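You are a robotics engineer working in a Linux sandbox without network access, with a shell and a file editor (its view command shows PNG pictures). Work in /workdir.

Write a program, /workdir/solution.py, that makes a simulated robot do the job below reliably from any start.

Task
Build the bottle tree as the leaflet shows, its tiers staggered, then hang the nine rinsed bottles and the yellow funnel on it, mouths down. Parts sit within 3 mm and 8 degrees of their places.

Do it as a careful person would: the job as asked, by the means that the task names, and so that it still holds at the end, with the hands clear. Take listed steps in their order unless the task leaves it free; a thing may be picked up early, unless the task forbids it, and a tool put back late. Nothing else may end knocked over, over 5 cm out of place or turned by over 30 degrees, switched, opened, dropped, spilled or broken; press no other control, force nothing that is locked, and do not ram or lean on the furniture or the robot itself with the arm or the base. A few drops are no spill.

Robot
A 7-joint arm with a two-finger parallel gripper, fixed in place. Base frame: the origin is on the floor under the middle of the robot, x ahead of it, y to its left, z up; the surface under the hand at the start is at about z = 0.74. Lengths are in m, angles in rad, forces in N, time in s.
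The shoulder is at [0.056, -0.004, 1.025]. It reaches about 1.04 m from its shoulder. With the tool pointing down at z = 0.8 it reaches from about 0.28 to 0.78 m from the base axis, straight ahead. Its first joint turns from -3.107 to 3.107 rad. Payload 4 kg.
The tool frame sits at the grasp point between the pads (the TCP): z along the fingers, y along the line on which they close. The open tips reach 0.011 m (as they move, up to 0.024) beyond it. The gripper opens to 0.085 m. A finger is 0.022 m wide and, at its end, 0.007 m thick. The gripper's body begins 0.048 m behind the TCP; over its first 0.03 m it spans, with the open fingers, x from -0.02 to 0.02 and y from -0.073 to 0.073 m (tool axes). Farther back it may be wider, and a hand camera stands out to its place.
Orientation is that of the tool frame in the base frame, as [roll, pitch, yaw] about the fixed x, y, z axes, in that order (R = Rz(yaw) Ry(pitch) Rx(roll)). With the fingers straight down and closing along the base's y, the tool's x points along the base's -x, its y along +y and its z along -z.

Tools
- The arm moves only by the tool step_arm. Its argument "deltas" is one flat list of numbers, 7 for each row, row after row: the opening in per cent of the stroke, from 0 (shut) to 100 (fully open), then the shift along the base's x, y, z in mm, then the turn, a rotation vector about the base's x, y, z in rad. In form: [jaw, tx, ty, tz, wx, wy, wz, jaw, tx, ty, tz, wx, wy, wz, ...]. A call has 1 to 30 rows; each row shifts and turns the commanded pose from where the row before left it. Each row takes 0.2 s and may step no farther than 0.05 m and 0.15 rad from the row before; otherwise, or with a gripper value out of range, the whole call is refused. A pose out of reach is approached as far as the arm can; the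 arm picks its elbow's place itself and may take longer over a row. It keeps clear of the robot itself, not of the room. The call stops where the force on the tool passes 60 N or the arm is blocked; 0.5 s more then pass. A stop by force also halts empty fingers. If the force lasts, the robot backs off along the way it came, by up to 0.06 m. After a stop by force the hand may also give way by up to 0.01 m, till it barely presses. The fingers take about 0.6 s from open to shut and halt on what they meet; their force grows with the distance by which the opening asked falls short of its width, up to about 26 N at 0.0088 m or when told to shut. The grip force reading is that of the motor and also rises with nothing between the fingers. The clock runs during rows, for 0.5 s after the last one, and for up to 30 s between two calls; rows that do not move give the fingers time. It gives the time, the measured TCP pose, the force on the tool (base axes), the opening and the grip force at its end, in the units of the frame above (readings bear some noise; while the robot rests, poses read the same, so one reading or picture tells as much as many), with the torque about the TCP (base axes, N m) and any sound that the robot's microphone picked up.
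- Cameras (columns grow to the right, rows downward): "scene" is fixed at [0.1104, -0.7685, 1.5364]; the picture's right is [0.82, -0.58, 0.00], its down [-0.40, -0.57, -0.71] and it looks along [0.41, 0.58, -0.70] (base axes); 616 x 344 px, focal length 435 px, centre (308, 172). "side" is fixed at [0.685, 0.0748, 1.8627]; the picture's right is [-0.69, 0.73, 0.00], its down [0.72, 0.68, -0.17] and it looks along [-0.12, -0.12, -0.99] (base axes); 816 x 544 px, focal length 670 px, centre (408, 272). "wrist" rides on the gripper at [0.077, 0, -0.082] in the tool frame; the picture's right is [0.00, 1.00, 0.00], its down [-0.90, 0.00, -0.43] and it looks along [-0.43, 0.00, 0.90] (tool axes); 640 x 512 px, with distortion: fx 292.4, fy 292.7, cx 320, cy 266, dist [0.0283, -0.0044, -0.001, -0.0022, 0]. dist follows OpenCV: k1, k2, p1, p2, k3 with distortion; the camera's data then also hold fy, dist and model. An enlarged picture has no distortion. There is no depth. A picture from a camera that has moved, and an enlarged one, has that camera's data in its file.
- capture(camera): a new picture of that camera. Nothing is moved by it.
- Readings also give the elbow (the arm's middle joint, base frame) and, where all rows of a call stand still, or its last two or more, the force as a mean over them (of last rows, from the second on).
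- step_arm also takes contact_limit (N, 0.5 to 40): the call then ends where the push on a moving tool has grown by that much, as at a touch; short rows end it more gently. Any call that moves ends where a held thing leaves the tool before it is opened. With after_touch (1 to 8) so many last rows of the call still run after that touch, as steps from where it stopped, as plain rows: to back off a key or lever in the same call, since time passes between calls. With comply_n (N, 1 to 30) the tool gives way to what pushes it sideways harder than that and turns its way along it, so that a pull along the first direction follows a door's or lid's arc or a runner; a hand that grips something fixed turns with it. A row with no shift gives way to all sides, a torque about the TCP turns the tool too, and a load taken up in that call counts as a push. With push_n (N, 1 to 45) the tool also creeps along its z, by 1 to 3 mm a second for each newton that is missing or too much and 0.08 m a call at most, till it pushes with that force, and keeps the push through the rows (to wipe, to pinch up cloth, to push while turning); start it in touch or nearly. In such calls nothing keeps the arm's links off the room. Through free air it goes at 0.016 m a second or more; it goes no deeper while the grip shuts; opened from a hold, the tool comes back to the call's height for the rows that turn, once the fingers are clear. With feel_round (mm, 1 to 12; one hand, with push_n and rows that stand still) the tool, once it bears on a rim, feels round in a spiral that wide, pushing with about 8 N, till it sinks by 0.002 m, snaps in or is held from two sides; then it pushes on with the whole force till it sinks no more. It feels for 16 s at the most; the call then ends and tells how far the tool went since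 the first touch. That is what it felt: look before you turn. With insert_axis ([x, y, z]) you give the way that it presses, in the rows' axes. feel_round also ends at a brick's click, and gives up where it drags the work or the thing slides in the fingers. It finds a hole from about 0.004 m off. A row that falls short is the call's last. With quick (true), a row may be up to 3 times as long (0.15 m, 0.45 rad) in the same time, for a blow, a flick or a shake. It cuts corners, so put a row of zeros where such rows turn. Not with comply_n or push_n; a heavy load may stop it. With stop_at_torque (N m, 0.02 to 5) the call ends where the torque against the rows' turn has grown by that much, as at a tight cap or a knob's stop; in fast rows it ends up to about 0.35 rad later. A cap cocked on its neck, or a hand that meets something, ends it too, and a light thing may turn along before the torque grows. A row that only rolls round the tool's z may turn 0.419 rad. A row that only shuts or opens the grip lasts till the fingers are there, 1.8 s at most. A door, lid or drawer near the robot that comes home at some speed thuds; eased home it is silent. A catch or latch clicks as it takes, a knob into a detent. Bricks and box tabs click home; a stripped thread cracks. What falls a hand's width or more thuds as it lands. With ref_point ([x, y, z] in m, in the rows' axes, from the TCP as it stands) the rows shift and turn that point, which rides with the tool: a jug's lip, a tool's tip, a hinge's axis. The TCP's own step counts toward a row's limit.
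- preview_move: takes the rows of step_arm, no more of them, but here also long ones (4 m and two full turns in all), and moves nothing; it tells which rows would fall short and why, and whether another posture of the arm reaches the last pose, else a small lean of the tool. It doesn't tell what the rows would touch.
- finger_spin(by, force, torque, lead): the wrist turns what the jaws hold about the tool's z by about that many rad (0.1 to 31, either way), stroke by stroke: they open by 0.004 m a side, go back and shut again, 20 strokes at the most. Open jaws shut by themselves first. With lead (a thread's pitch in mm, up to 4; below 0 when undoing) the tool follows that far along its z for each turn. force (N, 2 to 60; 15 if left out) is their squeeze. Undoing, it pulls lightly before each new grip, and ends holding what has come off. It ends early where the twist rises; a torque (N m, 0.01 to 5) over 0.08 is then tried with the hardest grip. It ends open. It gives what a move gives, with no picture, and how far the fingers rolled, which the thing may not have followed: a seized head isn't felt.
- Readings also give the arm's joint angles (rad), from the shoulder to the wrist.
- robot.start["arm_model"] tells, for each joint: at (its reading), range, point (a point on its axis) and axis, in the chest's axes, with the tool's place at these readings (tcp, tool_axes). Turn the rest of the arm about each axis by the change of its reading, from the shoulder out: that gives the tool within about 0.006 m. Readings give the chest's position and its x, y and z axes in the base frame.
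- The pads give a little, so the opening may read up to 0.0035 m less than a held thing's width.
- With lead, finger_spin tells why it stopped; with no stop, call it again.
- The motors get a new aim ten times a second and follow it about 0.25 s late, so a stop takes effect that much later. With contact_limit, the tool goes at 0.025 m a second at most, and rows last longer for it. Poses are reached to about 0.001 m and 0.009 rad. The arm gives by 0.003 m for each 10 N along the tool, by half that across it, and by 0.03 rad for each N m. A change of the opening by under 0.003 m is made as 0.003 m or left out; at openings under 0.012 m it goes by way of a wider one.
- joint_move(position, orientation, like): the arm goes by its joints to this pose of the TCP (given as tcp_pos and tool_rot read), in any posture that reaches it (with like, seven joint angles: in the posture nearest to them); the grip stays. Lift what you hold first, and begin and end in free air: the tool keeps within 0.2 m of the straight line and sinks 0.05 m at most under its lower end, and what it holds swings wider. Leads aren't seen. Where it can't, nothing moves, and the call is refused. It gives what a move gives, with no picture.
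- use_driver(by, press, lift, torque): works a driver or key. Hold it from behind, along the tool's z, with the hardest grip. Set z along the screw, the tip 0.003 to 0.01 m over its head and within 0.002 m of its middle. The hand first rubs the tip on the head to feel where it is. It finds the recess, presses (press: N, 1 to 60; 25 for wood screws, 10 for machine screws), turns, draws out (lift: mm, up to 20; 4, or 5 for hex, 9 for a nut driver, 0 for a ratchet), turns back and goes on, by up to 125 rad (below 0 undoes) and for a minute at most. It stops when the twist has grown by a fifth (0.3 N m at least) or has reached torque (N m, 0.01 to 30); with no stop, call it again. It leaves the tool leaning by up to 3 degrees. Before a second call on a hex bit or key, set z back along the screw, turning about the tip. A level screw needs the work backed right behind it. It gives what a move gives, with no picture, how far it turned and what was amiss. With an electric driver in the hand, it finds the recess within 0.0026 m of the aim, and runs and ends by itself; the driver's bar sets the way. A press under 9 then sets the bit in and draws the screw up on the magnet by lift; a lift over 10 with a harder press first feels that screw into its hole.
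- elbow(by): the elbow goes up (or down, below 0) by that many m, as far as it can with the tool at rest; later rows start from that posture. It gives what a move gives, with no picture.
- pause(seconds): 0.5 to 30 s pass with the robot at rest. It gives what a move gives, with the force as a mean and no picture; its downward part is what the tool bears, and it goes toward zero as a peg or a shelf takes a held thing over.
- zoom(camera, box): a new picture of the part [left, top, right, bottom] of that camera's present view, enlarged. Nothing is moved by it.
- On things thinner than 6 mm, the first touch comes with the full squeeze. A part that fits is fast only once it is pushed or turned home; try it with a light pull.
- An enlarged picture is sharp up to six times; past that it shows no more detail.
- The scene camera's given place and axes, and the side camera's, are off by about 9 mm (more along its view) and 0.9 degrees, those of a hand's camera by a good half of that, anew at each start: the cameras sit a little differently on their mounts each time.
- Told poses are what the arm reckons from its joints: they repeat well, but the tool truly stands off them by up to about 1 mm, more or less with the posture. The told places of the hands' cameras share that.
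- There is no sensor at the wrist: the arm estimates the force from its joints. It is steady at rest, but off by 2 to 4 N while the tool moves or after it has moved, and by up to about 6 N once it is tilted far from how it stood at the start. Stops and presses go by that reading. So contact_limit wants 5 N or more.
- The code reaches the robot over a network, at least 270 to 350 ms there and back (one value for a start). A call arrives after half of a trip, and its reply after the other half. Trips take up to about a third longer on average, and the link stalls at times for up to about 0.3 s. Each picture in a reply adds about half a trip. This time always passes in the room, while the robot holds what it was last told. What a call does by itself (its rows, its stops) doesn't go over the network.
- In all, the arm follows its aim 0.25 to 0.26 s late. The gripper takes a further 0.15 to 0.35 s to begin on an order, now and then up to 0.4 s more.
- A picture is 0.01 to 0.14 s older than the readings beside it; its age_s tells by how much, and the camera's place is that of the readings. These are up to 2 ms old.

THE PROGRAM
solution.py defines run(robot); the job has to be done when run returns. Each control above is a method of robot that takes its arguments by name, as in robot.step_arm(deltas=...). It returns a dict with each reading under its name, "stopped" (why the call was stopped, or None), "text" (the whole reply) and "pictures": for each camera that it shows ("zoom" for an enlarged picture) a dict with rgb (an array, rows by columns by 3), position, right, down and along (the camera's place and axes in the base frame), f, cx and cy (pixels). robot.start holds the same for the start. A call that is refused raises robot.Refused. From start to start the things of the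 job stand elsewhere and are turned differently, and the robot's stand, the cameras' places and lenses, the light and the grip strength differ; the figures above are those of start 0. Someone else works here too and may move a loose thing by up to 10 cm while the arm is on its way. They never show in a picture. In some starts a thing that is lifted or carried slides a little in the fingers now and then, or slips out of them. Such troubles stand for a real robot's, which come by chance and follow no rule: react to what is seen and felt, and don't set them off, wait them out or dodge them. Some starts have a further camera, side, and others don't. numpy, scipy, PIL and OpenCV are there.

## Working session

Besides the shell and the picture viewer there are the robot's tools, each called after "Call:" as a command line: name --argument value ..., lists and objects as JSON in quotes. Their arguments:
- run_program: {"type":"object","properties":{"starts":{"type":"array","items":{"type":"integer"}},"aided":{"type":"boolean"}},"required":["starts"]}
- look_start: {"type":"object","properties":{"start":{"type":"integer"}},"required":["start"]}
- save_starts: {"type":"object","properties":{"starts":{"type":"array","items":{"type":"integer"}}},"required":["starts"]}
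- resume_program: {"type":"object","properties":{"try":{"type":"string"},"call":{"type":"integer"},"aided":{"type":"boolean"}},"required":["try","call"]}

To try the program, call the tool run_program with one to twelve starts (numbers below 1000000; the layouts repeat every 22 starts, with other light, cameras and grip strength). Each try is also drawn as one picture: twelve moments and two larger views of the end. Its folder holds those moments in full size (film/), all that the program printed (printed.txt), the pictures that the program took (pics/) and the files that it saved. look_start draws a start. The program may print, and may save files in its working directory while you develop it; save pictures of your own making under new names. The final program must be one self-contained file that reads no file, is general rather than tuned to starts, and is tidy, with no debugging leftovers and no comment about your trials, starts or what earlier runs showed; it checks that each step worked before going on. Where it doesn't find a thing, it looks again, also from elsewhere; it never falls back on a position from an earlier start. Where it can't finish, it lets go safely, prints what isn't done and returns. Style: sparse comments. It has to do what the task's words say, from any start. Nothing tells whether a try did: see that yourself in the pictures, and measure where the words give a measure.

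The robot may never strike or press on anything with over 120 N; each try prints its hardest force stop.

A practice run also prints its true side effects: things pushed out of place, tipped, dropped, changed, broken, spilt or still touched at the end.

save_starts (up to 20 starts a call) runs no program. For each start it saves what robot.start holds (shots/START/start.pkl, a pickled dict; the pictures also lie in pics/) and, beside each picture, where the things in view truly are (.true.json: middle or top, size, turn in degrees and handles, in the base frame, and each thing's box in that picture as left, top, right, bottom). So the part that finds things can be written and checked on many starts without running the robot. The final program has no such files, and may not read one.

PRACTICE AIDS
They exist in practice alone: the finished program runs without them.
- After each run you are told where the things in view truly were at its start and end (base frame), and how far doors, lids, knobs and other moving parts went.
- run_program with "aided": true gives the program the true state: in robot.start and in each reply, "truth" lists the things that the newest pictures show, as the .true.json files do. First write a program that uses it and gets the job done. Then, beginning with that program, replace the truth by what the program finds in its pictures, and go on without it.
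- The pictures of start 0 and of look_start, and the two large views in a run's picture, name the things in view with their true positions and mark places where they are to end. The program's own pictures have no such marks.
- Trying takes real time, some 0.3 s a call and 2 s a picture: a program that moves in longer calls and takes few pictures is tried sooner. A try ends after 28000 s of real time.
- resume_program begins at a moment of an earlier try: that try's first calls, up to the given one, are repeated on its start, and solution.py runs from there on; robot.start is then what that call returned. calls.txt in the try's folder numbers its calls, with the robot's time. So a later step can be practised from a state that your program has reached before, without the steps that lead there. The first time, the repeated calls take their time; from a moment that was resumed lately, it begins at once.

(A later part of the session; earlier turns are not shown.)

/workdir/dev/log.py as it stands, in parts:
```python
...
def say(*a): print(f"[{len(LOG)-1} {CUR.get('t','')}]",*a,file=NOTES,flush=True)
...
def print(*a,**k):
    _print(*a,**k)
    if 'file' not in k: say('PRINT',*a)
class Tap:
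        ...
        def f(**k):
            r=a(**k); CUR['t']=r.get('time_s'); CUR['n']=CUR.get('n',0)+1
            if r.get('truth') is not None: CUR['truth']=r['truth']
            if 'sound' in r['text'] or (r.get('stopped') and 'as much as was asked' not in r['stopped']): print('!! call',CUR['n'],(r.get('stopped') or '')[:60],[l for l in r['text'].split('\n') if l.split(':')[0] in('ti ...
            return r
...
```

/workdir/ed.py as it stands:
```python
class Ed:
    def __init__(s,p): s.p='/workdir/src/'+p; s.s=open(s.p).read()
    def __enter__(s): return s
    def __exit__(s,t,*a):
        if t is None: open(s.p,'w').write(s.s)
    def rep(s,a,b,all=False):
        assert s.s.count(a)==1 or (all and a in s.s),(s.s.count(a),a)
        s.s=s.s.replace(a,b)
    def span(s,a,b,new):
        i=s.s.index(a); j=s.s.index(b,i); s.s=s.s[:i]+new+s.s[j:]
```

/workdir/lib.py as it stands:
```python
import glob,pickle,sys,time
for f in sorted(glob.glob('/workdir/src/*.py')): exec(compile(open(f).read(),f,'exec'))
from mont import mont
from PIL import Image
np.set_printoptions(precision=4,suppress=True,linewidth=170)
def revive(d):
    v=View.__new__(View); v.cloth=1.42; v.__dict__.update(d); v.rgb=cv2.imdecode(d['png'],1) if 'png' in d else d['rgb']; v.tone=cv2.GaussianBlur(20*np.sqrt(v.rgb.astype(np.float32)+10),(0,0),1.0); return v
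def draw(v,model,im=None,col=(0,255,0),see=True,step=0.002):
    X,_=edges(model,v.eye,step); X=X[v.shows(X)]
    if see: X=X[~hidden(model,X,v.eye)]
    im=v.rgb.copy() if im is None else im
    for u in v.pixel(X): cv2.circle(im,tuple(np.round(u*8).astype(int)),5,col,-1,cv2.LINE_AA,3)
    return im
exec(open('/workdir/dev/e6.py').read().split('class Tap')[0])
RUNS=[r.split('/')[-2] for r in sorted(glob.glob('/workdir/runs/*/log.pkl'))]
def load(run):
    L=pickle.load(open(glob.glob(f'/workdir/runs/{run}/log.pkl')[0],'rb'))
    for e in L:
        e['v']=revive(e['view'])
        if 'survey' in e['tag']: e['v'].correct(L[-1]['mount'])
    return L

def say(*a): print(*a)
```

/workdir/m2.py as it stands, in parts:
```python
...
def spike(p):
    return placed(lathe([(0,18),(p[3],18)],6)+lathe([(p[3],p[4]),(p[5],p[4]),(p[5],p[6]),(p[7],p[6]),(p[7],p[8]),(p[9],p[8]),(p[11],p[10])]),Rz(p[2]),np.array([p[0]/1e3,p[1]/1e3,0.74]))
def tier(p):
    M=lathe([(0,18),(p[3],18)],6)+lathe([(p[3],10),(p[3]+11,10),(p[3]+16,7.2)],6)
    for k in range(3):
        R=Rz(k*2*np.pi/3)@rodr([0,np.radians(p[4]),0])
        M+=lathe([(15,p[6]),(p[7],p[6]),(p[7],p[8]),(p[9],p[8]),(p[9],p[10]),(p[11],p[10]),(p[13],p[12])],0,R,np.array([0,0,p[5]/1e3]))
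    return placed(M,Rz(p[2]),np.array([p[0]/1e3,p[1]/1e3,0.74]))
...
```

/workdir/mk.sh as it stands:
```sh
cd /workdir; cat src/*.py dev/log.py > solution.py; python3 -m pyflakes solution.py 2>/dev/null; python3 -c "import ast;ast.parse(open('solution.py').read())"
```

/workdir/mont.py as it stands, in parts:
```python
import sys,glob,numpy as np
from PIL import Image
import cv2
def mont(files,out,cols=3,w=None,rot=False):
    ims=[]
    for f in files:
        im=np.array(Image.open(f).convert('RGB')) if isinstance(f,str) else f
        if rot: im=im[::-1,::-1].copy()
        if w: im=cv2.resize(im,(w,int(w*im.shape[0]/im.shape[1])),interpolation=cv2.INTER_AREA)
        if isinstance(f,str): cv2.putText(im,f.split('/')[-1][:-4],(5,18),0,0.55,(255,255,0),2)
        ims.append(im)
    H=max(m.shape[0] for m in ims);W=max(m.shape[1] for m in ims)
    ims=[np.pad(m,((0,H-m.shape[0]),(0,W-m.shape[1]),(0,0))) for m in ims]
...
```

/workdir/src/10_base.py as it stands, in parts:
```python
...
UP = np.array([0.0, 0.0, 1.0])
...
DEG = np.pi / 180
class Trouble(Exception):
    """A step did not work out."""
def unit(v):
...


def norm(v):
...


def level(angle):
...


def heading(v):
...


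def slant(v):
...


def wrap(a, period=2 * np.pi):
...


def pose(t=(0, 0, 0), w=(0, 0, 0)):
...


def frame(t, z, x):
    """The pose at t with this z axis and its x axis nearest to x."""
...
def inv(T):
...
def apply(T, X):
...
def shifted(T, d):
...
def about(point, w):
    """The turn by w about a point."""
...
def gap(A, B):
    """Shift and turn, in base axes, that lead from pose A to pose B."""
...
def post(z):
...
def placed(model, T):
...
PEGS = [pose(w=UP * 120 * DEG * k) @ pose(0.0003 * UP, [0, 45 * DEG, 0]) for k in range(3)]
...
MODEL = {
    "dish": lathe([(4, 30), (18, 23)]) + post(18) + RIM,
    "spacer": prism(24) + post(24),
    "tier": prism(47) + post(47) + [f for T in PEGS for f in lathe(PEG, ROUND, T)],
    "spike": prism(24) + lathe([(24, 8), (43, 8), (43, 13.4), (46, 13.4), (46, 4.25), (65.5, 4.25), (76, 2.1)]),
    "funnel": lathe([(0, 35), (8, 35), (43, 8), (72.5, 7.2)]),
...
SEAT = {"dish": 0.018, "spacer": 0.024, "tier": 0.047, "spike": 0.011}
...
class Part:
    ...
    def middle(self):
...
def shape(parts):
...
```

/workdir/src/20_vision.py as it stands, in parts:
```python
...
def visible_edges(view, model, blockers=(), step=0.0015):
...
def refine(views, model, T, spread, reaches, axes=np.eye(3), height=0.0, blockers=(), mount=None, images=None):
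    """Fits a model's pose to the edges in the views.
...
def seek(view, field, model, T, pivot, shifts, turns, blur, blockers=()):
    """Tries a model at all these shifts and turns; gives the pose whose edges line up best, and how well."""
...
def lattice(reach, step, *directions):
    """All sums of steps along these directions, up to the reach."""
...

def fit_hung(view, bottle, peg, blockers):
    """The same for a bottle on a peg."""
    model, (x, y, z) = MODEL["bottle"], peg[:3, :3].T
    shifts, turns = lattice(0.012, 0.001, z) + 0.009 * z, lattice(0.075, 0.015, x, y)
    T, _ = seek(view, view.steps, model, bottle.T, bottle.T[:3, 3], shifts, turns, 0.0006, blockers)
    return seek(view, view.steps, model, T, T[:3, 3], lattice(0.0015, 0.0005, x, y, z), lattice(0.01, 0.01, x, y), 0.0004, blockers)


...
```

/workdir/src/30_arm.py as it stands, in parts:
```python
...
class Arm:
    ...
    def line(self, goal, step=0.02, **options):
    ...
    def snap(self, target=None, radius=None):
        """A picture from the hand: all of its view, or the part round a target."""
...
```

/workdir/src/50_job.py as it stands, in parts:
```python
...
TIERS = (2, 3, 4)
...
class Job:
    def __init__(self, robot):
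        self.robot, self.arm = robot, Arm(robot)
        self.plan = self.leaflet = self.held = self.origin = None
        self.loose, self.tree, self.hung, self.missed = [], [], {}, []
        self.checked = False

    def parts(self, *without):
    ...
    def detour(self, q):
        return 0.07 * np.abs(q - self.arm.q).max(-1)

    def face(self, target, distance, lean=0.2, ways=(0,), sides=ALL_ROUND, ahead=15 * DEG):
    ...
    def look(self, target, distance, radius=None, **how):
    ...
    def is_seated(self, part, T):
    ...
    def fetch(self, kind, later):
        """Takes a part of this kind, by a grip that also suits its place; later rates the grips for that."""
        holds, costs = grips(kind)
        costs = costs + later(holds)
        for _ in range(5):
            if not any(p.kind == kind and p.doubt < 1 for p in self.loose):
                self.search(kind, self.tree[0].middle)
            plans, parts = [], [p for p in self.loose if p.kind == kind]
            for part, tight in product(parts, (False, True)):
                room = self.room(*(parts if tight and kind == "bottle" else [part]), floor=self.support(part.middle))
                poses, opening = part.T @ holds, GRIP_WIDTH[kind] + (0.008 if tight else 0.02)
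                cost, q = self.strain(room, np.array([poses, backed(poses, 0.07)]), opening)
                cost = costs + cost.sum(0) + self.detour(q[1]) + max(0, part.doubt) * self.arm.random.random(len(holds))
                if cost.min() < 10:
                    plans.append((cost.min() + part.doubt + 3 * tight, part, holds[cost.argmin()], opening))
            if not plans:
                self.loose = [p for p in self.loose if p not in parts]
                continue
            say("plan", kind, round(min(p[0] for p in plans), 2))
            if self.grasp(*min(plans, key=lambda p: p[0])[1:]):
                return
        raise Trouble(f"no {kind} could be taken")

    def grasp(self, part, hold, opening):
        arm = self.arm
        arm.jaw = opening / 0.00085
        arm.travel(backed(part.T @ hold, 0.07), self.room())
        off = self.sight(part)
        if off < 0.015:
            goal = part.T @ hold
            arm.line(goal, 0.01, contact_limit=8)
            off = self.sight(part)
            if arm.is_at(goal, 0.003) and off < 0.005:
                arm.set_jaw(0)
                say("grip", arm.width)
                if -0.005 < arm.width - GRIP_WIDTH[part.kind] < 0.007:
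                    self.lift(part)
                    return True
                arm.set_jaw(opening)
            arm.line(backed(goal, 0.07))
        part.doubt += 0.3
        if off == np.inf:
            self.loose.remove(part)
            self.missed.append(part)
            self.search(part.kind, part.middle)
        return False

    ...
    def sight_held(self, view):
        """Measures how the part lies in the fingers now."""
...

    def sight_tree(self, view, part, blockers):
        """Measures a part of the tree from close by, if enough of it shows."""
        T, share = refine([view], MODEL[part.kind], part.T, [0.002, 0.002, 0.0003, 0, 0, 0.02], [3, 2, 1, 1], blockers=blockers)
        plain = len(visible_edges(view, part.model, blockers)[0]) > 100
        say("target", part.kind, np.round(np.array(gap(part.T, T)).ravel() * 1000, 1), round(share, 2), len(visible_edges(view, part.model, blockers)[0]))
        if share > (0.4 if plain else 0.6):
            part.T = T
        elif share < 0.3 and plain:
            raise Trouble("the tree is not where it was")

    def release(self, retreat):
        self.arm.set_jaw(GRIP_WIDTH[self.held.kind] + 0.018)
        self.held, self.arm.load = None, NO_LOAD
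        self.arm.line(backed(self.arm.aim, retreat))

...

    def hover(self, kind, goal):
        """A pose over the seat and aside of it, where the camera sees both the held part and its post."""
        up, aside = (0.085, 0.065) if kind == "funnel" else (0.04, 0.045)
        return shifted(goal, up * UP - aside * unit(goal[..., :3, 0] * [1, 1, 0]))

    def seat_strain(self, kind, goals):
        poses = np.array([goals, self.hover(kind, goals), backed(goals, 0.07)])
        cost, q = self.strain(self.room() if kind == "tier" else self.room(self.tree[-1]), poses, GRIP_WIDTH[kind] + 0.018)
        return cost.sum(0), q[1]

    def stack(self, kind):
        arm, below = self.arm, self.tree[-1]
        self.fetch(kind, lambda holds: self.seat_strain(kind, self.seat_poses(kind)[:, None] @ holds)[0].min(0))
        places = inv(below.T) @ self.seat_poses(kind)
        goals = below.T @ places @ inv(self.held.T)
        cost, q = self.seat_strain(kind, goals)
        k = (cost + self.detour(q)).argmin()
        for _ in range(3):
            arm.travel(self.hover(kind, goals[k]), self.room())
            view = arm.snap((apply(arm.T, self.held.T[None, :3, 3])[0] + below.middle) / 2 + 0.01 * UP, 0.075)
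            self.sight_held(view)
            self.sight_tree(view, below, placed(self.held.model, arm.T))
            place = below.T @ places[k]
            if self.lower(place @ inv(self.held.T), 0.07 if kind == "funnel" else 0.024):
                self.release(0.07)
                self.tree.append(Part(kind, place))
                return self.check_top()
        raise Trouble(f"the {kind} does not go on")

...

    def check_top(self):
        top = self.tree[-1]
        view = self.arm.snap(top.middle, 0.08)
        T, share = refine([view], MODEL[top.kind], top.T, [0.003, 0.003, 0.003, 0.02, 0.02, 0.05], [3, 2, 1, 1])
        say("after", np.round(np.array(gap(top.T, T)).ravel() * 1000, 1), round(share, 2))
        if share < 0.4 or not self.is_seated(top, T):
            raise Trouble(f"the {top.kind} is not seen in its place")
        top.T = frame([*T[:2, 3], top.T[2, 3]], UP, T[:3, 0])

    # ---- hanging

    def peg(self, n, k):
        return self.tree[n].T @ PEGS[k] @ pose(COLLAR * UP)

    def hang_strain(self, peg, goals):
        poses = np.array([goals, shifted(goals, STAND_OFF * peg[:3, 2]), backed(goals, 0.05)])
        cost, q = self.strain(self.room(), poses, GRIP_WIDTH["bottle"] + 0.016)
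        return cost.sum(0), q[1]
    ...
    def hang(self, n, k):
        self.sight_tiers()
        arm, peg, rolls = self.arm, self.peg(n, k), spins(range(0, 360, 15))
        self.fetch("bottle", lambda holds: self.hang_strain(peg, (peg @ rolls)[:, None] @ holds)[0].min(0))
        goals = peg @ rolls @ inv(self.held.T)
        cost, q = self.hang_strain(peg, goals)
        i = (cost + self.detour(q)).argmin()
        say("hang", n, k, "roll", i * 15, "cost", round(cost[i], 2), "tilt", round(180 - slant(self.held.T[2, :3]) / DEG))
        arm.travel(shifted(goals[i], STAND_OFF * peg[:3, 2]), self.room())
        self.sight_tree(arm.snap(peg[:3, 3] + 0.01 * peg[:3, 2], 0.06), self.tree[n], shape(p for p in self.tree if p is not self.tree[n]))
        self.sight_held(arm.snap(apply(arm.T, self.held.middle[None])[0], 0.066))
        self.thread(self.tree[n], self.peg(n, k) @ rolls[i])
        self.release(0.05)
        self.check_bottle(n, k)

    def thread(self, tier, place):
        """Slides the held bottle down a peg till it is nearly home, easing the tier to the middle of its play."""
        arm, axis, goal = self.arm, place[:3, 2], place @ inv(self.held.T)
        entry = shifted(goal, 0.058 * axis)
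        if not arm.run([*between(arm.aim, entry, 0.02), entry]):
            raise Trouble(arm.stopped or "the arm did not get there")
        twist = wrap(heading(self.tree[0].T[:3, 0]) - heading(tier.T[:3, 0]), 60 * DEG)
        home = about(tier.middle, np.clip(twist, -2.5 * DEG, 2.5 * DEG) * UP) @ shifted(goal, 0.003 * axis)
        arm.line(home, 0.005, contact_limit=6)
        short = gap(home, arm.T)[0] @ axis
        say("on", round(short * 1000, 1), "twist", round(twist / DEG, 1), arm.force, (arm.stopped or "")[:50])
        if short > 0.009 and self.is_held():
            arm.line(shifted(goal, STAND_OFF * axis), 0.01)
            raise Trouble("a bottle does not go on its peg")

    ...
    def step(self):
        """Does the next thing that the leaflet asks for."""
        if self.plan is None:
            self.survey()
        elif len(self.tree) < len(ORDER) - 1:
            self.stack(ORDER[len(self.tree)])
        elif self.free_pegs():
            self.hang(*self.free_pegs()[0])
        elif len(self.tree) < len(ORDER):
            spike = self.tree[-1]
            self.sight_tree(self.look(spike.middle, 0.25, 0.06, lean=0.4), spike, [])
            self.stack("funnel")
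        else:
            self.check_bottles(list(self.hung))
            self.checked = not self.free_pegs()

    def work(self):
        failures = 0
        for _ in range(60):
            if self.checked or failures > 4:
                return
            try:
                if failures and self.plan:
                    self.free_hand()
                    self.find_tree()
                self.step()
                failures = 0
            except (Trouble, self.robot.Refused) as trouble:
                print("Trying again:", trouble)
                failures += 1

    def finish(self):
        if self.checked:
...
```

View /workdir/pics/a.jpg

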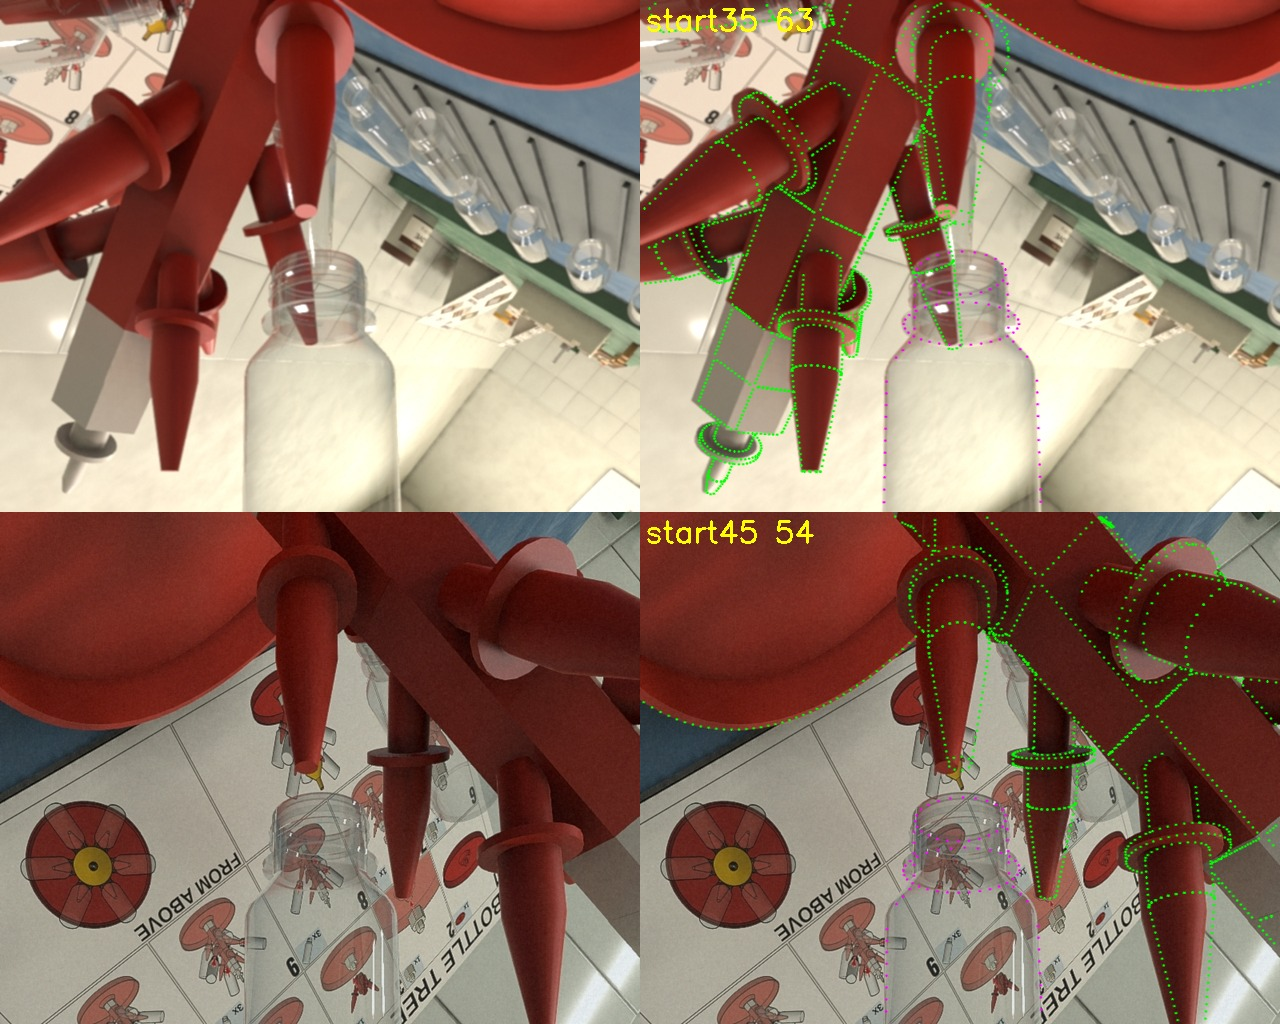

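```bash
cd /workdir && cat > t25.py <<'EOF'
exec(open('lib.py').read())
out=[]
for run in sys.argv[1:]:
    L=pickle.load(open(f'runs/{run}/log.pkl','rb'))
    for i,e in enumerate(L):
        if e['tag']=='hang' and L[i-1]['tag']!='hang':
            tree=[Part(k,T) for k,T in e['tree']]; tg=e['target'][0]
            n,k=min(product(TIERS,range(3)),key=lambda c:norm((tree[c[0]].T@PEGS[c[1]]@pose(0.059*UP))[:3,3]-tg))
            tt=[t for t in e['truth'] if t['name']=='peg tier' and abs(t['centre'][2]-0.036-tree[n].T[2,3])<0.01]
            if not tt: continue
            t=tt[0]; c=np.array(t['centre'])-0.0178*level(t['yaw']*DEG); yaw=heading(tree[n].T[:3,0]); yaw+=wrap(t['yaw']*DEG-yaw,120*DEG)
            j=max(q for q in range(i) if 'sight_tiers' in L[q]['tag'])
            out.append(dict(run=run,i=i,n=n,k=k,tree=e['tree'],hung=e['hung'],true=pose([*c[:2],0.782+0.047*(n-2)],UP*yaw),view=e['view'],far=L[j]['view'],T=e['T'],held=e['held'],view2=L[i+1]['view'] if i+1<len(L) and L[i+1]['tag']=='hang' else None))
    del L
pickle.dump(out,open('pegs.pkl','wb')); print(len(out))
EOF
python3 t25.py $(ls runs | grep -E "^01[56]") && cat > t26.py <<'EOF'
exec(open('lib.py').read())
import collections
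from multiprocessing import Pool
D=pickle.load(open('pegs.pkl','rb'))
def err(d,T):
    P=d['true']@PEGS[d['k']]; Q=T@PEGS[d['k']]
    return (apply(inv(P)@Q,np.array([[0,0,0.049],[0,0,0.0987]]))*1000).ravel()
def one(ix):
    d=D[ix]; v=revive(d['view']); tree=[Part(k,T) for k,T in d['tree']]; n=d['n']; R={}
    others=lambda tr:shape(p for p in tr if p is not tr[n])
    def tierfit(tr,sp,yaw=0.02,reaches=[3,2,1,1]): return refine([v],MODEL['tier'],tr[n].T,[sp,sp,0.0003,0,0,yaw],reaches,blockers=others(tr))
    R['stored']=(tree[n].T,0); R['A']=tierfit(tree,0.002)
    z=0.74+np.cumsum([0]+[SEAT[p.kind] for p in tree[:-1]])
    ax=[Part(p.kind,frame([*tree[0].T[:2,3],h],UP,p.T[:3,0])) for p,h in zip(tree,z)]
    R['axis']=(ax[n].T,0); R['axis+2']=tierfit(ax,0.002); R['axis+.5']=tierfit(ax,0.0005); R['axis+.2']=tierfit(ax,0.0002,0.005)
    M,s=refine([v],shape(ax),np.eye(4),[0.001,0.001,0.0005,0,0,0],[3,2,1,1]); wh=[Part(p.kind,M@p.T) for p in ax]
    R['whole']=(wh[n].T,s); R['whole+.2']=tierfit(wh,0.0002,0.005,[2,1,1]); R['whole+.5']=tierfit(wh,0.0005,0.01,[2,1,1])
    return {k:np.r_[err(d,T),s] for k,(T,s) in R.items()}
if __name__=='__main__':
    with Pool(3) as p: res=p.map(one,range(len(D)))
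    pickle.dump(res,open('res26.pkl','wb'))
    for k in res[0]:
        E=np.array([r[k] for r in res]); f=lambda x:np.round(np.percentile(x,[50,90,99,100]),1)
        print(k.ljust(9),'collar',f(norm(E[:,:2])),'tip',f(norm(E[:,3:5])),'mean',np.round(E[:,:3].mean(0),2),'sd',np.round(E[:,:6].std(0),2),'share',np.round(np.percentile(E[:,6],[0,5,50]),2))
EOF
nproc; time python3 t26.py
```

```text
198
2
stored    collar [1.3 2.3 4.4 4.5] tip [1.3 2.3 4.5 4.5] mean [-0.68 -0.02 49.49] sd [0.86 1.19 0.85 0.86 1.23 0.85] share [0. 0. 0.]
A         collar [1.1 2.4 4.3 4.4] tip [1.2 2.5 4.7 4.9] mean [-0.1  -0.16 49.92] sd [0.88 1.23 0.74 0.88 1.33 0.74] share [0.24 0.46 0.79]
axis      collar [0.8 1.7 3.  3.1] tip [0.9 1.8 3.  3.1] mean [-0.05 -0.04 48.95] sd [0.62 0.96 0.62 0.62 1.01 0.62] share [0. 0. 0.]
axis+2    collar [0.9 1.8 3.6 4. ] tip [0.9 1.9 3.7 4.2] mean [ 0.3  -0.1  49.32] sd [0.67 1.   0.59 0.67 1.05 0.59] share [0.24 0.67 0.8 ]
axis+.5   collar [0.8 1.8 3.2 3.5] tip [1.  2.  3.6 4.3] mean [ 0.14 -0.05 49.1 ] sd [0.59 0.96 0.56 0.59 1.11 0.56] share [0.23 0.54 0.79]
axis+.2   collar [0.7 1.7 3.  3.1] tip [0.9 1.8 3.2 3.3] mean [ 0.07 -0.04 48.94] sd [0.59 0.92 0.64 0.59 0.99 0.64] share [0.12 0.25 0.73]
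whole     collar [0.9 1.8 2.9 3.2] tip [0.9 1.9 3.1 3.5] mean [ 0.21 -0.09 49.1 ] sd [0.61 0.93 0.63 0.61 1.   0.63] share [0.21 0.63 0.74]
whole+.2  collar [0.8 1.7 2.7 3. ] tip [0.9 1.8 2.9 3.2] mean [ 0.21 -0.08 49.14] sd [0.6  0.92 0.63 0.6  0.97 0.63] share [0.21 0.64 0.79]
whole+.5  collar [0.8 1.7 2.8 3.1] tip [0.9 1.8 2.9 3.2] mean [ 0.25 -0.07 49.19] sd [0.6  0.92 0.63 0.6  0.97 0.63] share [0.23 0.64 0.8 ]
real	1m4.719s
user	2m2.568s
sys	0m1.861s
```

```bash
cd /workdir && cat > t27.py <<'EOF'
exec(open('t26.py').read().split('def one')[0])
res=pickle.load(open('res26.pkl','rb'))
o=np.argsort([r['whole+.5'][6] for r in res])[:14]
for ix in o: print(D[ix]['run'],D[ix]['i'],D[ix]['n'],{k:round(float(res[ix][k][6]),2) for k in('A','axis+2','whole','whole+.5')},np.round(res[ix]['axis'][:2],1),np.round(res[ix]['whole+.5'][:2],1))
print()
for ix in np.argsort([-norm(r['whole+.5'][:2]) for r in res])[:10]: print(D[ix]['run'],D[ix]['i'],D[ix]['n'],round(res[ix]['whole+.5'][6],2),np.round(res[ix]['axis'][:2],1),np.round(res[ix]['whole+.5'][:2],1),np.round(res[ix]['A'][:2],1))
ims=[]
for ix in o[:6]:
    d=D[ix]; v=revive(d['view']); tree=[Part(k,T) for k,T in d['tree']]; z=0.74+np.cumsum([0]+[SEAT[p.kind] for p in tree[:-1]])
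    ax=[Part(p.kind,frame([*tree[0].T[:2,3],h],UP,p.T[:3,0])) for p,h in zip(tree,z)]
    im=draw(v,shape(ax)); cv2.putText(im,f"{d['run'][4:]} {d['i']}",(5,30),0,1,(255,255,0),2); ims.append(im)
mont(ims,'pics/a.jpg',3,620)
EOF
python3 t27.py
```

```text
016_start35 85 2 {'A': 0.29, 'axis+2': 0.24, 'whole': 0.21, 'whole+.5': 0.23} [ 0.5 -2.9] [ 0.9 -1.9]
016_start35 96 2 {'A': 0.24, 'axis+2': 0.27, 'whole': 0.21, 'whole+.5': 0.25} [ 0.5 -3. ] [ 1.1 -2.2]
016_start35 107 2 {'A': 0.26, 'axis+2': 0.25, 'whole': 0.22, 'whole+.5': 0.26} [ 0.4 -3.1] [ 0.7 -2.2]
016_start35 74 2 {'A': 0.3, 'axis+2': 0.24, 'whole': 0.21, 'whole+.5': 0.26} [ 0.5 -2.9] [ 0.8 -2.1]
016_start36 71 3 {'A': 0.58, 'axis+2': 0.67, 'whole': 0.63, 'whole+.5': 0.6} [-0.   0.1] [ 0.7 -0.1]
016_start36 95 4 {'A': 0.72, 'axis+2': 0.71, 'whole': 0.66, 'whole+.5': 0.6} [-0.5  0.2] [ 0.1 -0.4]
016_start51 97 4 {'A': 0.65, 'axis+2': 0.61, 'whole': 0.84, 'whole+.5': 0.61} [-0.4  0.7] [-0.3  0.7]
015_start32 94 4 {'A': 0.63, 'axis+2': 0.7, 'whole': 0.67, 'whole+.5': 0.61} [-0.9  0.6] [-0.5 -0.3]
015_start24 94 3 {'A': 0.73, 'axis+2': 0.7, 'whole': 0.77, 'whole+.5': 0.62} [-1.3 -1.5] [-1.1 -1.2]
016_start43 71 3 {'A': 0.63, 'axis+2': 0.68, 'whole': 0.62, 'whole+.5': 0.63} [-1.7 -2.4] [-0.7 -2.6]
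016_start37 99 3 {'A': 0.65, 'axis+2': 0.64, 'whole': 0.68, 'whole+.5': 0.64} [0.2 1.5] [0.6 0.2]
016_start40 71 3 {'A': 0.67, 'axis+2': 0.7, 'whole': 0.73, 'whole+.5': 0.66} [0.1 0.2] [-0.3 -0.6]
015_start27 65 3 {'A': 0.7, 'axis+2': 0.67, 'whole': 0.65, 'whole+.5': 0.68} [-0.2  0.7] [0.1 0.2]
016_start38 77 3 {'A': 0.69, 'axis+2': 0.69, 'whole': 0.72, 'whole+.5': 0.69} [-0.   0.7] [-0.3  0.9]

016_start45 54 2 0.81 [ 0.3 -1.6] [ 1.5 -2.7] [-2.5 -0.2]
016_start45 76 2 0.81 [ 0.2 -1.7] [ 1.4 -2.6] [-2.3 -1. ]
016_start45 65 2 0.84 [ 0.3 -1.6] [ 1.4 -2.4] [-2.3 -0.8]
016_start45 118 4 0.84 [0.8 0.7] [ 2.8 -0. ] [-0.1  2.5]
016_start43 71 3 0.63 [-1.7 -2.4] [-0.7 -2.6] [-1.4 -2.3]
016_start45 82 2 0.8 [0.7 1.1] [2.4 1.1] [ 3.6 -1.3]
015_start24 70 2 0.93 [-0.4 -1.6] [-0.2 -2.7] [-0.2 -2. ]
016_start35 96 2 0.25 [ 0.5 -3. ] [ 1.1 -2.2] [ 1.9 -3.8]
016_start35 74 2 0.26 [ 0.5 -2.9] [ 0.8 -2.1] [ 2.4 -3.6]
016_start35 107 2 0.26 [ 0.4 -3.1] [ 0.7 -2.2] [ 1.8 -3.9]
```

View /workdir/pics/a.jpg

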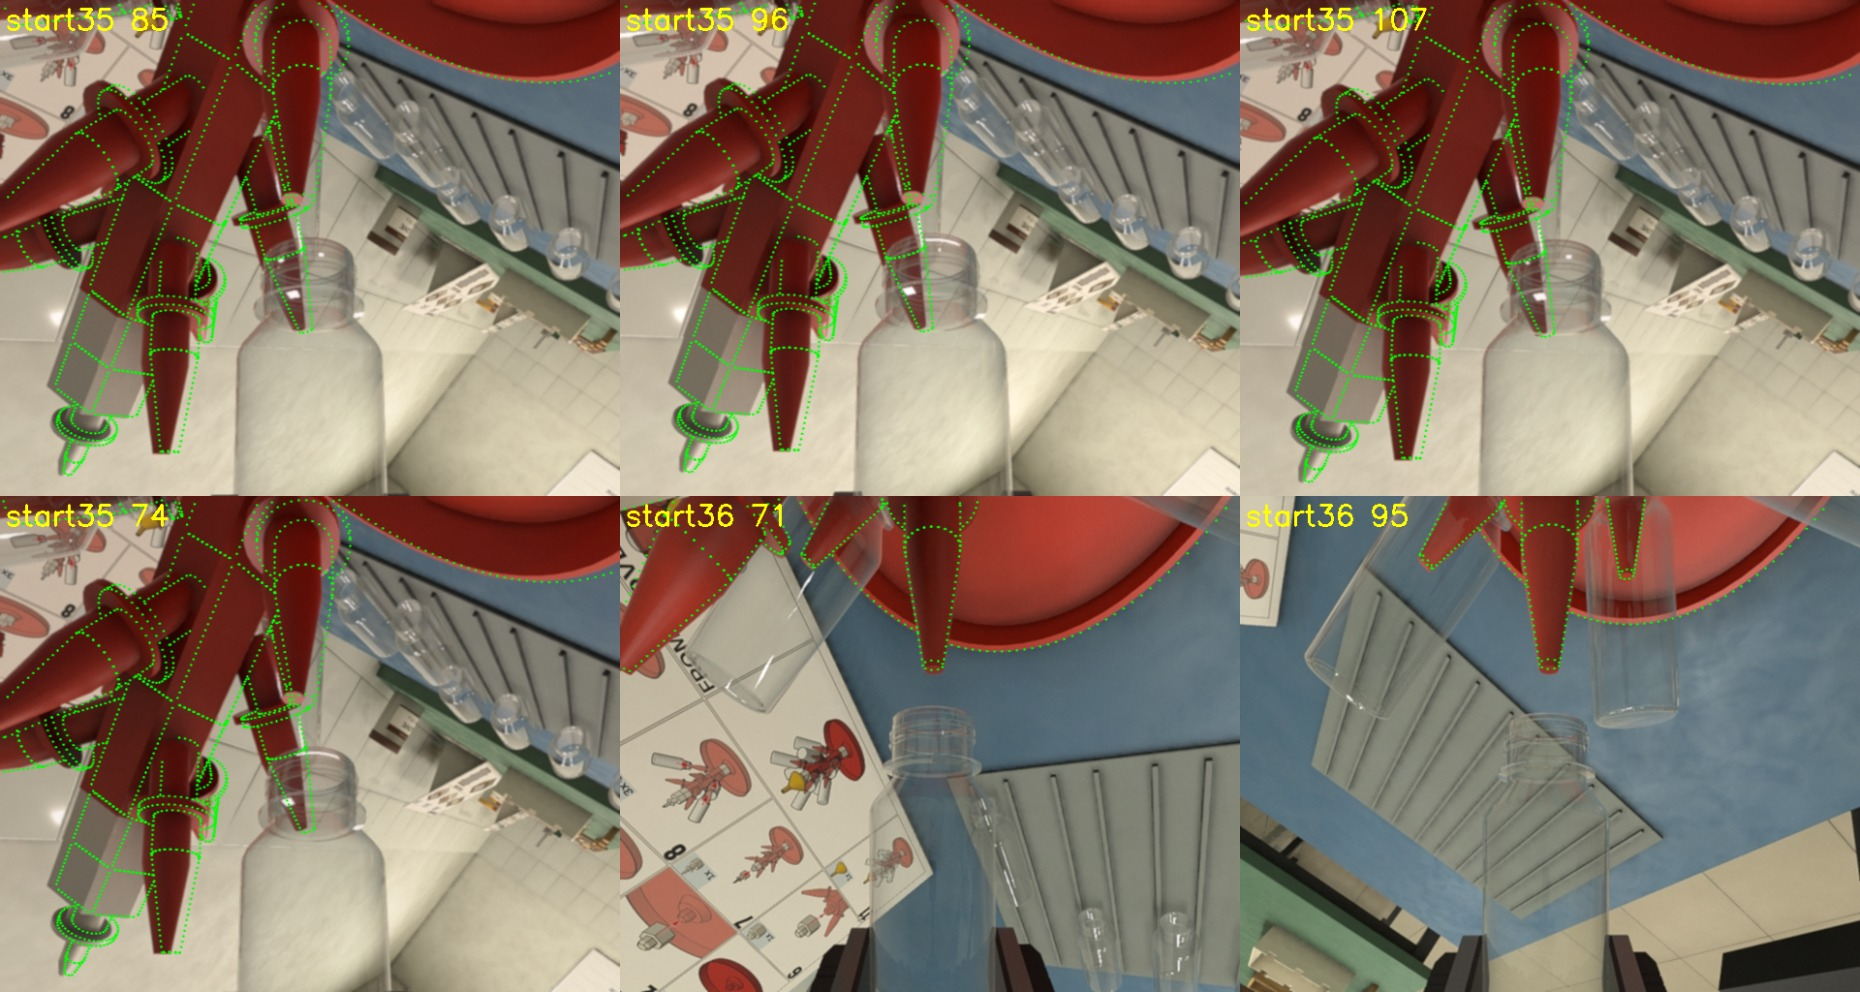

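```bash
cd /workdir && cat > /tmp/e.py <<'EOF'
import sys; sys.path.insert(0,'/workdir')
from ed import Ed
with Ed('20_vision.py') as e:
    e.rep('''def fit_hung(''','''def fit_built(view, part, tree, blockers=()):
    """The same for a part of the tree, which the rest of the tree helps to place."""
    model, here = shape(tree), np.eye(4)
    aside, _ = seek(view, view.steps, model, here, part.middle, lattice(0.005, 0.001, *view.R.T[:2]), [0 * UP], 0.0005, blockers)
    fits = [refine([view], model, T, [0.001, 0.001, 0.0005, 0, 0, 0], [2, 1, 1], blockers=blockers) for T in (here, aside)]
    move, whole = fits[int(fits[1][1] > fits[0][1] + 0.1)]
    T, share = refine([view], MODEL[part.kind], move @ part.T, [0.001, 0.001, 0.0003, 0, 0, 0.015], [2, 1, 1],
                      blockers=[*blockers, *shape(p for p in tree if p is not part)])
    return T if share > 0.5 else move @ part.T, max(share, whole)


def fit_hung(''')
with Ed('50_job.py') as e:
    e.span("    def sight_tree(self","    def release",'''    def sight_tree(self, view, part, blockers=()):
        """The pose of a part of the tree as seen from close by."""
        T, share = fit_built(view, part, self.tree, blockers)
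        say("target", part.kind, np.round(np.array(gap(part.T, T)).ravel() * 1000, 1), round(share, 2))
        if share < 0.35:
            raise Trouble("the tree is not where it was")
        return T

''')
    e.rep('''            self.sight_tree(view, below, placed(self.held.model, arm.T))
            place = below.T @ places[k]
''','''            place = self.sight_tree(view, below, placed(self.held.model, arm.T)) @ places[k]
''')
    e.rep('''                self.tree.append(Part(kind, place))
                return self.check_top()
''','''                self.tree.append(Part(kind, below.T @ places[k]))
                return self.check_top(Part(kind, place))
''')
    e.span("    def check_top","    # ---- hanging",'''    def check_top(self, part):
        view = self.arm.snap(part.middle, 0.08)
        T, share = refine([view], MODEL[part.kind], part.T, [0.003, 0.003, 0.003, 0.02, 0.02, 0.05], [3, 2, 1, 1])
        say("after", np.round(np.array(gap(part.T, T)).ravel() * 1000, 1), round(share, 2))
        if share < 0.4 or not self.is_seated(part, T):
            raise Trouble(f"the {part.kind} is not seen in its place")
        self.tree[-1].T = frame(self.tree[-1].T[:3, 3], UP, T[:3, 0])

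''')
    e.span("        self.sight_tree(arm.snap(peg[:3, 3] + 0.01","        self.release(0.05)",'''        tier = self.sight_tree(arm.snap(peg[:3, 3] + 0.01 * peg[:3, 2], 0.06), self.tree[n])
        self.sight_held(arm.snap(apply(arm.T, self.held.middle[None])[0], 0.066))
        self.thread(tier, tier @ inv(self.tree[n].T) @ peg @ rolls[i])
''')
    e.rep("heading(tier.T[:3, 0]), 60 * DEG)\n        home = about(tier.middle,","heading(tier[:3, 0]), 60 * DEG)\n        home = about(tier[:3, 3],")
    e.rep('''        arm.line(home, 0.005, contact_limit=6)
''','''        say("entry", np.round(gap(entry, arm.T)[0] @ (tier @ PEGS[int(np.argmax([(tier @ P)[:3, 2] @ axis for P in PEGS]))])[:3, :3] * 1000, 1))
        arm.line(home, 0.005, contact_limit=6)
        say("home", np.round(gap(home, arm.T)[0] @ (tier @ PEGS[int(np.argmax([(tier @ P)[:3, 2] @ axis for P in PEGS]))])[:3, :3] * 1000, 1))
''')
    e.rep('''            spike = self.tree[-1]
            self.sight_tree(self.look(spike.middle, 0.25, 0.06, lean=0.4), spike, [])
''','')
    e.rep(" + max(0, part.doubt) * self.arm.random.random(len(holds))","")
    e.rep('''        return 0.07 * np.abs(q - self.arm.q).max(-1)
''','''        """The cost of getting to each posture, with a dash of chance so that what failed is tried another way."""
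        return 0.07 * np.abs(q - self.arm.q).max(-1) + 0.2 * self.setbacks * self.arm.random.random(q.shape[:-1])
''')
    e.rep("        self.checked = False\n","        self.setbacks, self.checked = 0, False\n")
    e.rep('''        part.doubt += 0.3
''','''        part.doubt += 0.3
        self.setbacks += 1
''')
    e.rep("                failures = 0\n            except","                failures = self.setbacks = 0\n            except")
    e.rep("                failures += 1\n","                failures += 1\n                self.setbacks += 1\n")
EOF
python3 /tmp/e.py && sh mk.sh && python3 - <<'EOF'
s=open('t26.py').read()
i=s.index("    R['stored']"); j=s.index("    return {k:np.r_")
s=s[:i]+'''    z=0.74+np.cumsum([0]+[SEAT[p.kind] for p in tree[:-1]])
    for name,off in (('new',[0,0]),('off3',0.003*level(ix)[:2])):
        ax=[Part(p.kind,frame([*(tree[0].T[:2,3]+off),h],UP,p.T[:3,0])) for p,h in zip(tree,z)]
        R[name]=fit_built(v,ax[n],ax)
'''+s[j:]
open('t28.py','w').write(s.replace('Pool(3)','Pool(2)').replace('res26','res28'))
EOF
time python3 t28.py
```

```text
new       collar [0.8 1.7 2.9 3.1] tip [0.9 1.6 3.  3.2] mean [ 0.26 -0.   49.25] sd [0.6  0.89 0.64 0.6  0.93 0.64] share [0.64 0.69 0.8 ]
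off3      collar [1.1 2.4 3.6 4.1] tip [1.1 2.4 3.6 4.4] mean [ 0.18  0.02 49.25] sd [0.96 1.15 0.92 0.96 1.2  0.92] share [0.47 0.7  0.79]
real	1m35.827s
user	2m59.539s
sys	0m2.472s
```

```bash
cd /workdir && cat > t29.py <<'EOF'
exec(open('lib.py').read())
from multiprocessing import Pool
def one(run):
    L=pickle.load(open(f'runs/{run}/log.pkl','rb')); out=[]
    for i,e in enumerate(L):
        if e['tag']=='stack' and L[i+1]['tag'].startswith('check_top'):
            v=revive(e['view']); tree=[Part(k,T) for k,T in e['tree']]; z=0.74+np.cumsum([0]+[SEAT[p.kind] for p in tree[:-1]])
            ax=[Part(p.kind,frame([*tree[0].T[:2,3],h],UP,p.T[:3,0])) for p,h in zip(tree,z)]
            T,s=fit_built(v,ax[-1],ax,placed(MODEL[e['held'][0]],e['T']@e['held'][1])); old=L[i+1]['tree'][len(tree)-1][1]
            d,w=gap(old,T); out.append([len(tree),norm(d[:2])*1000,d[2]*1000,w[2]/DEG,s,norm((T[:3,3]-ax[-1].T[:3,3])[:2])*1000])
    return out
if __name__=='__main__':
    with Pool(2) as p: A=np.vstack(p.map(one,[r for r in RUNS if r.startswith('016')]))
    for n in range(1,8):
        a=A[A[:,0]==n]; print(n,'dxy',np.round(np.percentile(a[:,1],[50,100]),1),'dz',np.round(np.percentile(a[:,2],[0,50,100]),1),'yaw',np.round(np.percentile(a[:,3],[0,100]),1),'share',np.round(np.percentile(a[:,4],[0,50]),2),'off axis',np.round(np.percentile(a[:,5],[50,100]),1))
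EOF
python3 t29.py
```

```text
1 dxy [0.  0.1] dz [0.1 0.2 0.5] yaw [-0.1  0.1] share [0.91 0.93] off axis [0.3 0.4]
2 dxy [0. 0.] dz [-0.1  0.1  0.3] yaw [-0.   0.1] share [0.86 0.9 ] off axis [0.6 1.5]
3 dxy [0.  0.1] dz [-0.3 -0.   0.2] yaw [-0.  0.] share [0.78 0.83] off axis [0.8 2. ]
4 dxy [0.  0.1] dz [-0.6 -0.2  0.2] yaw [-0.  0.] share [0.78 0.82] off axis [0.7 2.3]
5 dxy [0.  0.1] dz [-0.4 -0.1  0. ] yaw [-0.  0.] share [0.78 0.81] off axis [1.2 2.7]
6 dxy [0.1 0.1] dz [-0.8 -0.4 -0.2] yaw [-0.1  0.1] share [0.81 0.86] off axis [1.4 3.1]
7 dxy [0.3 2.1] dz [-1.5 -0.9 -0.5] yaw [-0.   0.1] share [0.   0.82] off axis [1.1 1.8]
```

```bash
cd /workdir && cat > t30.py <<'EOF'
exec(open('lib.py').read())
ims=[]
for run in [r for r in RUNS if r.startswith('016')]:
    L=pickle.load(open(f'runs/{run}/log.pkl','rb'))
    for i,e in enumerate(L):
        if e['tag']=='stack' and len(e['tree'])==7:
            v=revive(e['view']); tree=[Part(k,T) for k,T in e['tree']]; z=0.74+np.cumsum([0]+[SEAT[p.kind] for p in tree[:-1]])
            ax=[Part(p.kind,frame([*tree[0].T[:2,3],h],UP,p.T[:3,0])) for p,h in zip(tree,z)]; b=placed(MODEL[e['held'][0]],e['T']@e['held'][1])
            T,s=fit_built(v,ax[-1],ax,b); print(run,round(s,2),len(visible_edges(v,shape(ax),b)[0]),len(visible_edges(v,ax[-1].model,b)[0]),round(slant(-e['T'][:3,2])/DEG),np.round(gap(ax[-1].T,T)[0]*1000,1))
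            im=draw(v,shape(ax)+b); cv2.putText(im,f"{run[4:]} {s:.2f}",(5,30),0,1,(255,255,0),2); ims.append(im)
mont(ims,'pics/a.jpg',4,420)
EOF
python3 t30.py
```

```text
016_start34 0.0 0 0 60 [0. 0. 0.]
016_start36 0.73 2093 352 30 [-1.1  0.3  0.3]
016_start37 0.73 1314 267 45 [0.  0.9 0.5]
016_start38 0.82 586 201 30 [-0.9 -0.5  0.1]
016_start39 0.76 1177 258 45 [-0.1 -1.1  0.3]
016_start40 0.94 1820 299 15 [-0.4 -0.4  0.4]
016_start41 0.89 47 3 45 [-0.1  0.5  0. ]
016_start42 0.86 1281 265 45 [-1.1 -1.4 -0.2]
016_start43 0.77 2098 333 30 [0.4 0.2 0.2]
016_start45 0.85 82 38 45 [-0.3 -1.1 -0.1]
016_start51 0.92 36 0 45 [ 1.3 -0.7  0.2]
```

View /workdir/pics/a.jpg

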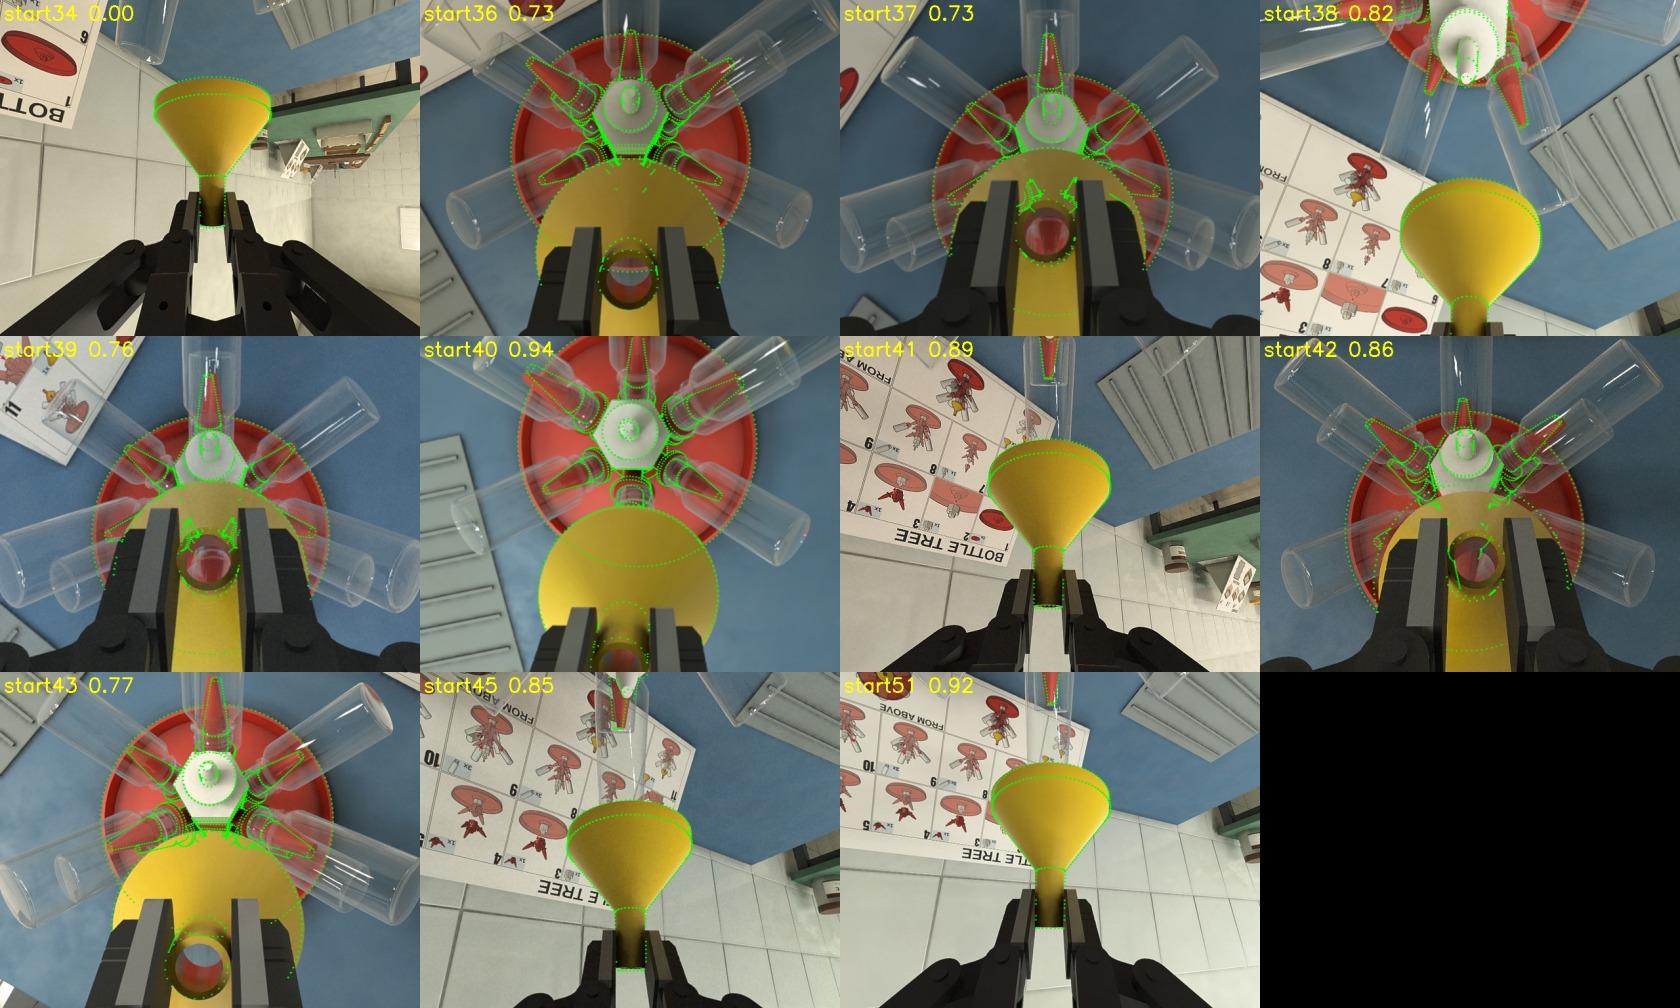

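```bash
cd /workdir && cat > /tmp/e.py <<'EOF'
import sys; sys.path.insert(0,'/workdir')
from ed import Ed
with Ed('50_job.py') as e:
    e.span("    def hover(self","    def seat_strain",'''    def hover(self, kind, goal):
        """A pose over the seat from which the camera sees both the held part and its post."""
        up, aside = (0.085, 0.065) if kind == "funnel" else (0.04, 0.045)
        x = goal[..., :3, 0]
        return shifted(goal, up * UP - aside * np.clip(1 + 2 * x[..., 2:], 0, 1) * unit(x * [1, 1, 0]))

''')
    e.rep('''            view = arm.snap((apply(arm.T, self.held.T[None, :3, 3])[0] + below.middle) / 2 + 0.01 * UP, 0.075)
''','''            above = apply(arm.T, self.held.middle[None])[0]
            view = arm.snap((above + below.middle) / 2, norm(above - below.middle) / 2 + 0.04)
''')
EOF
python3 /tmp/e.py && sh mk.sh
```

```text
(no output)
```

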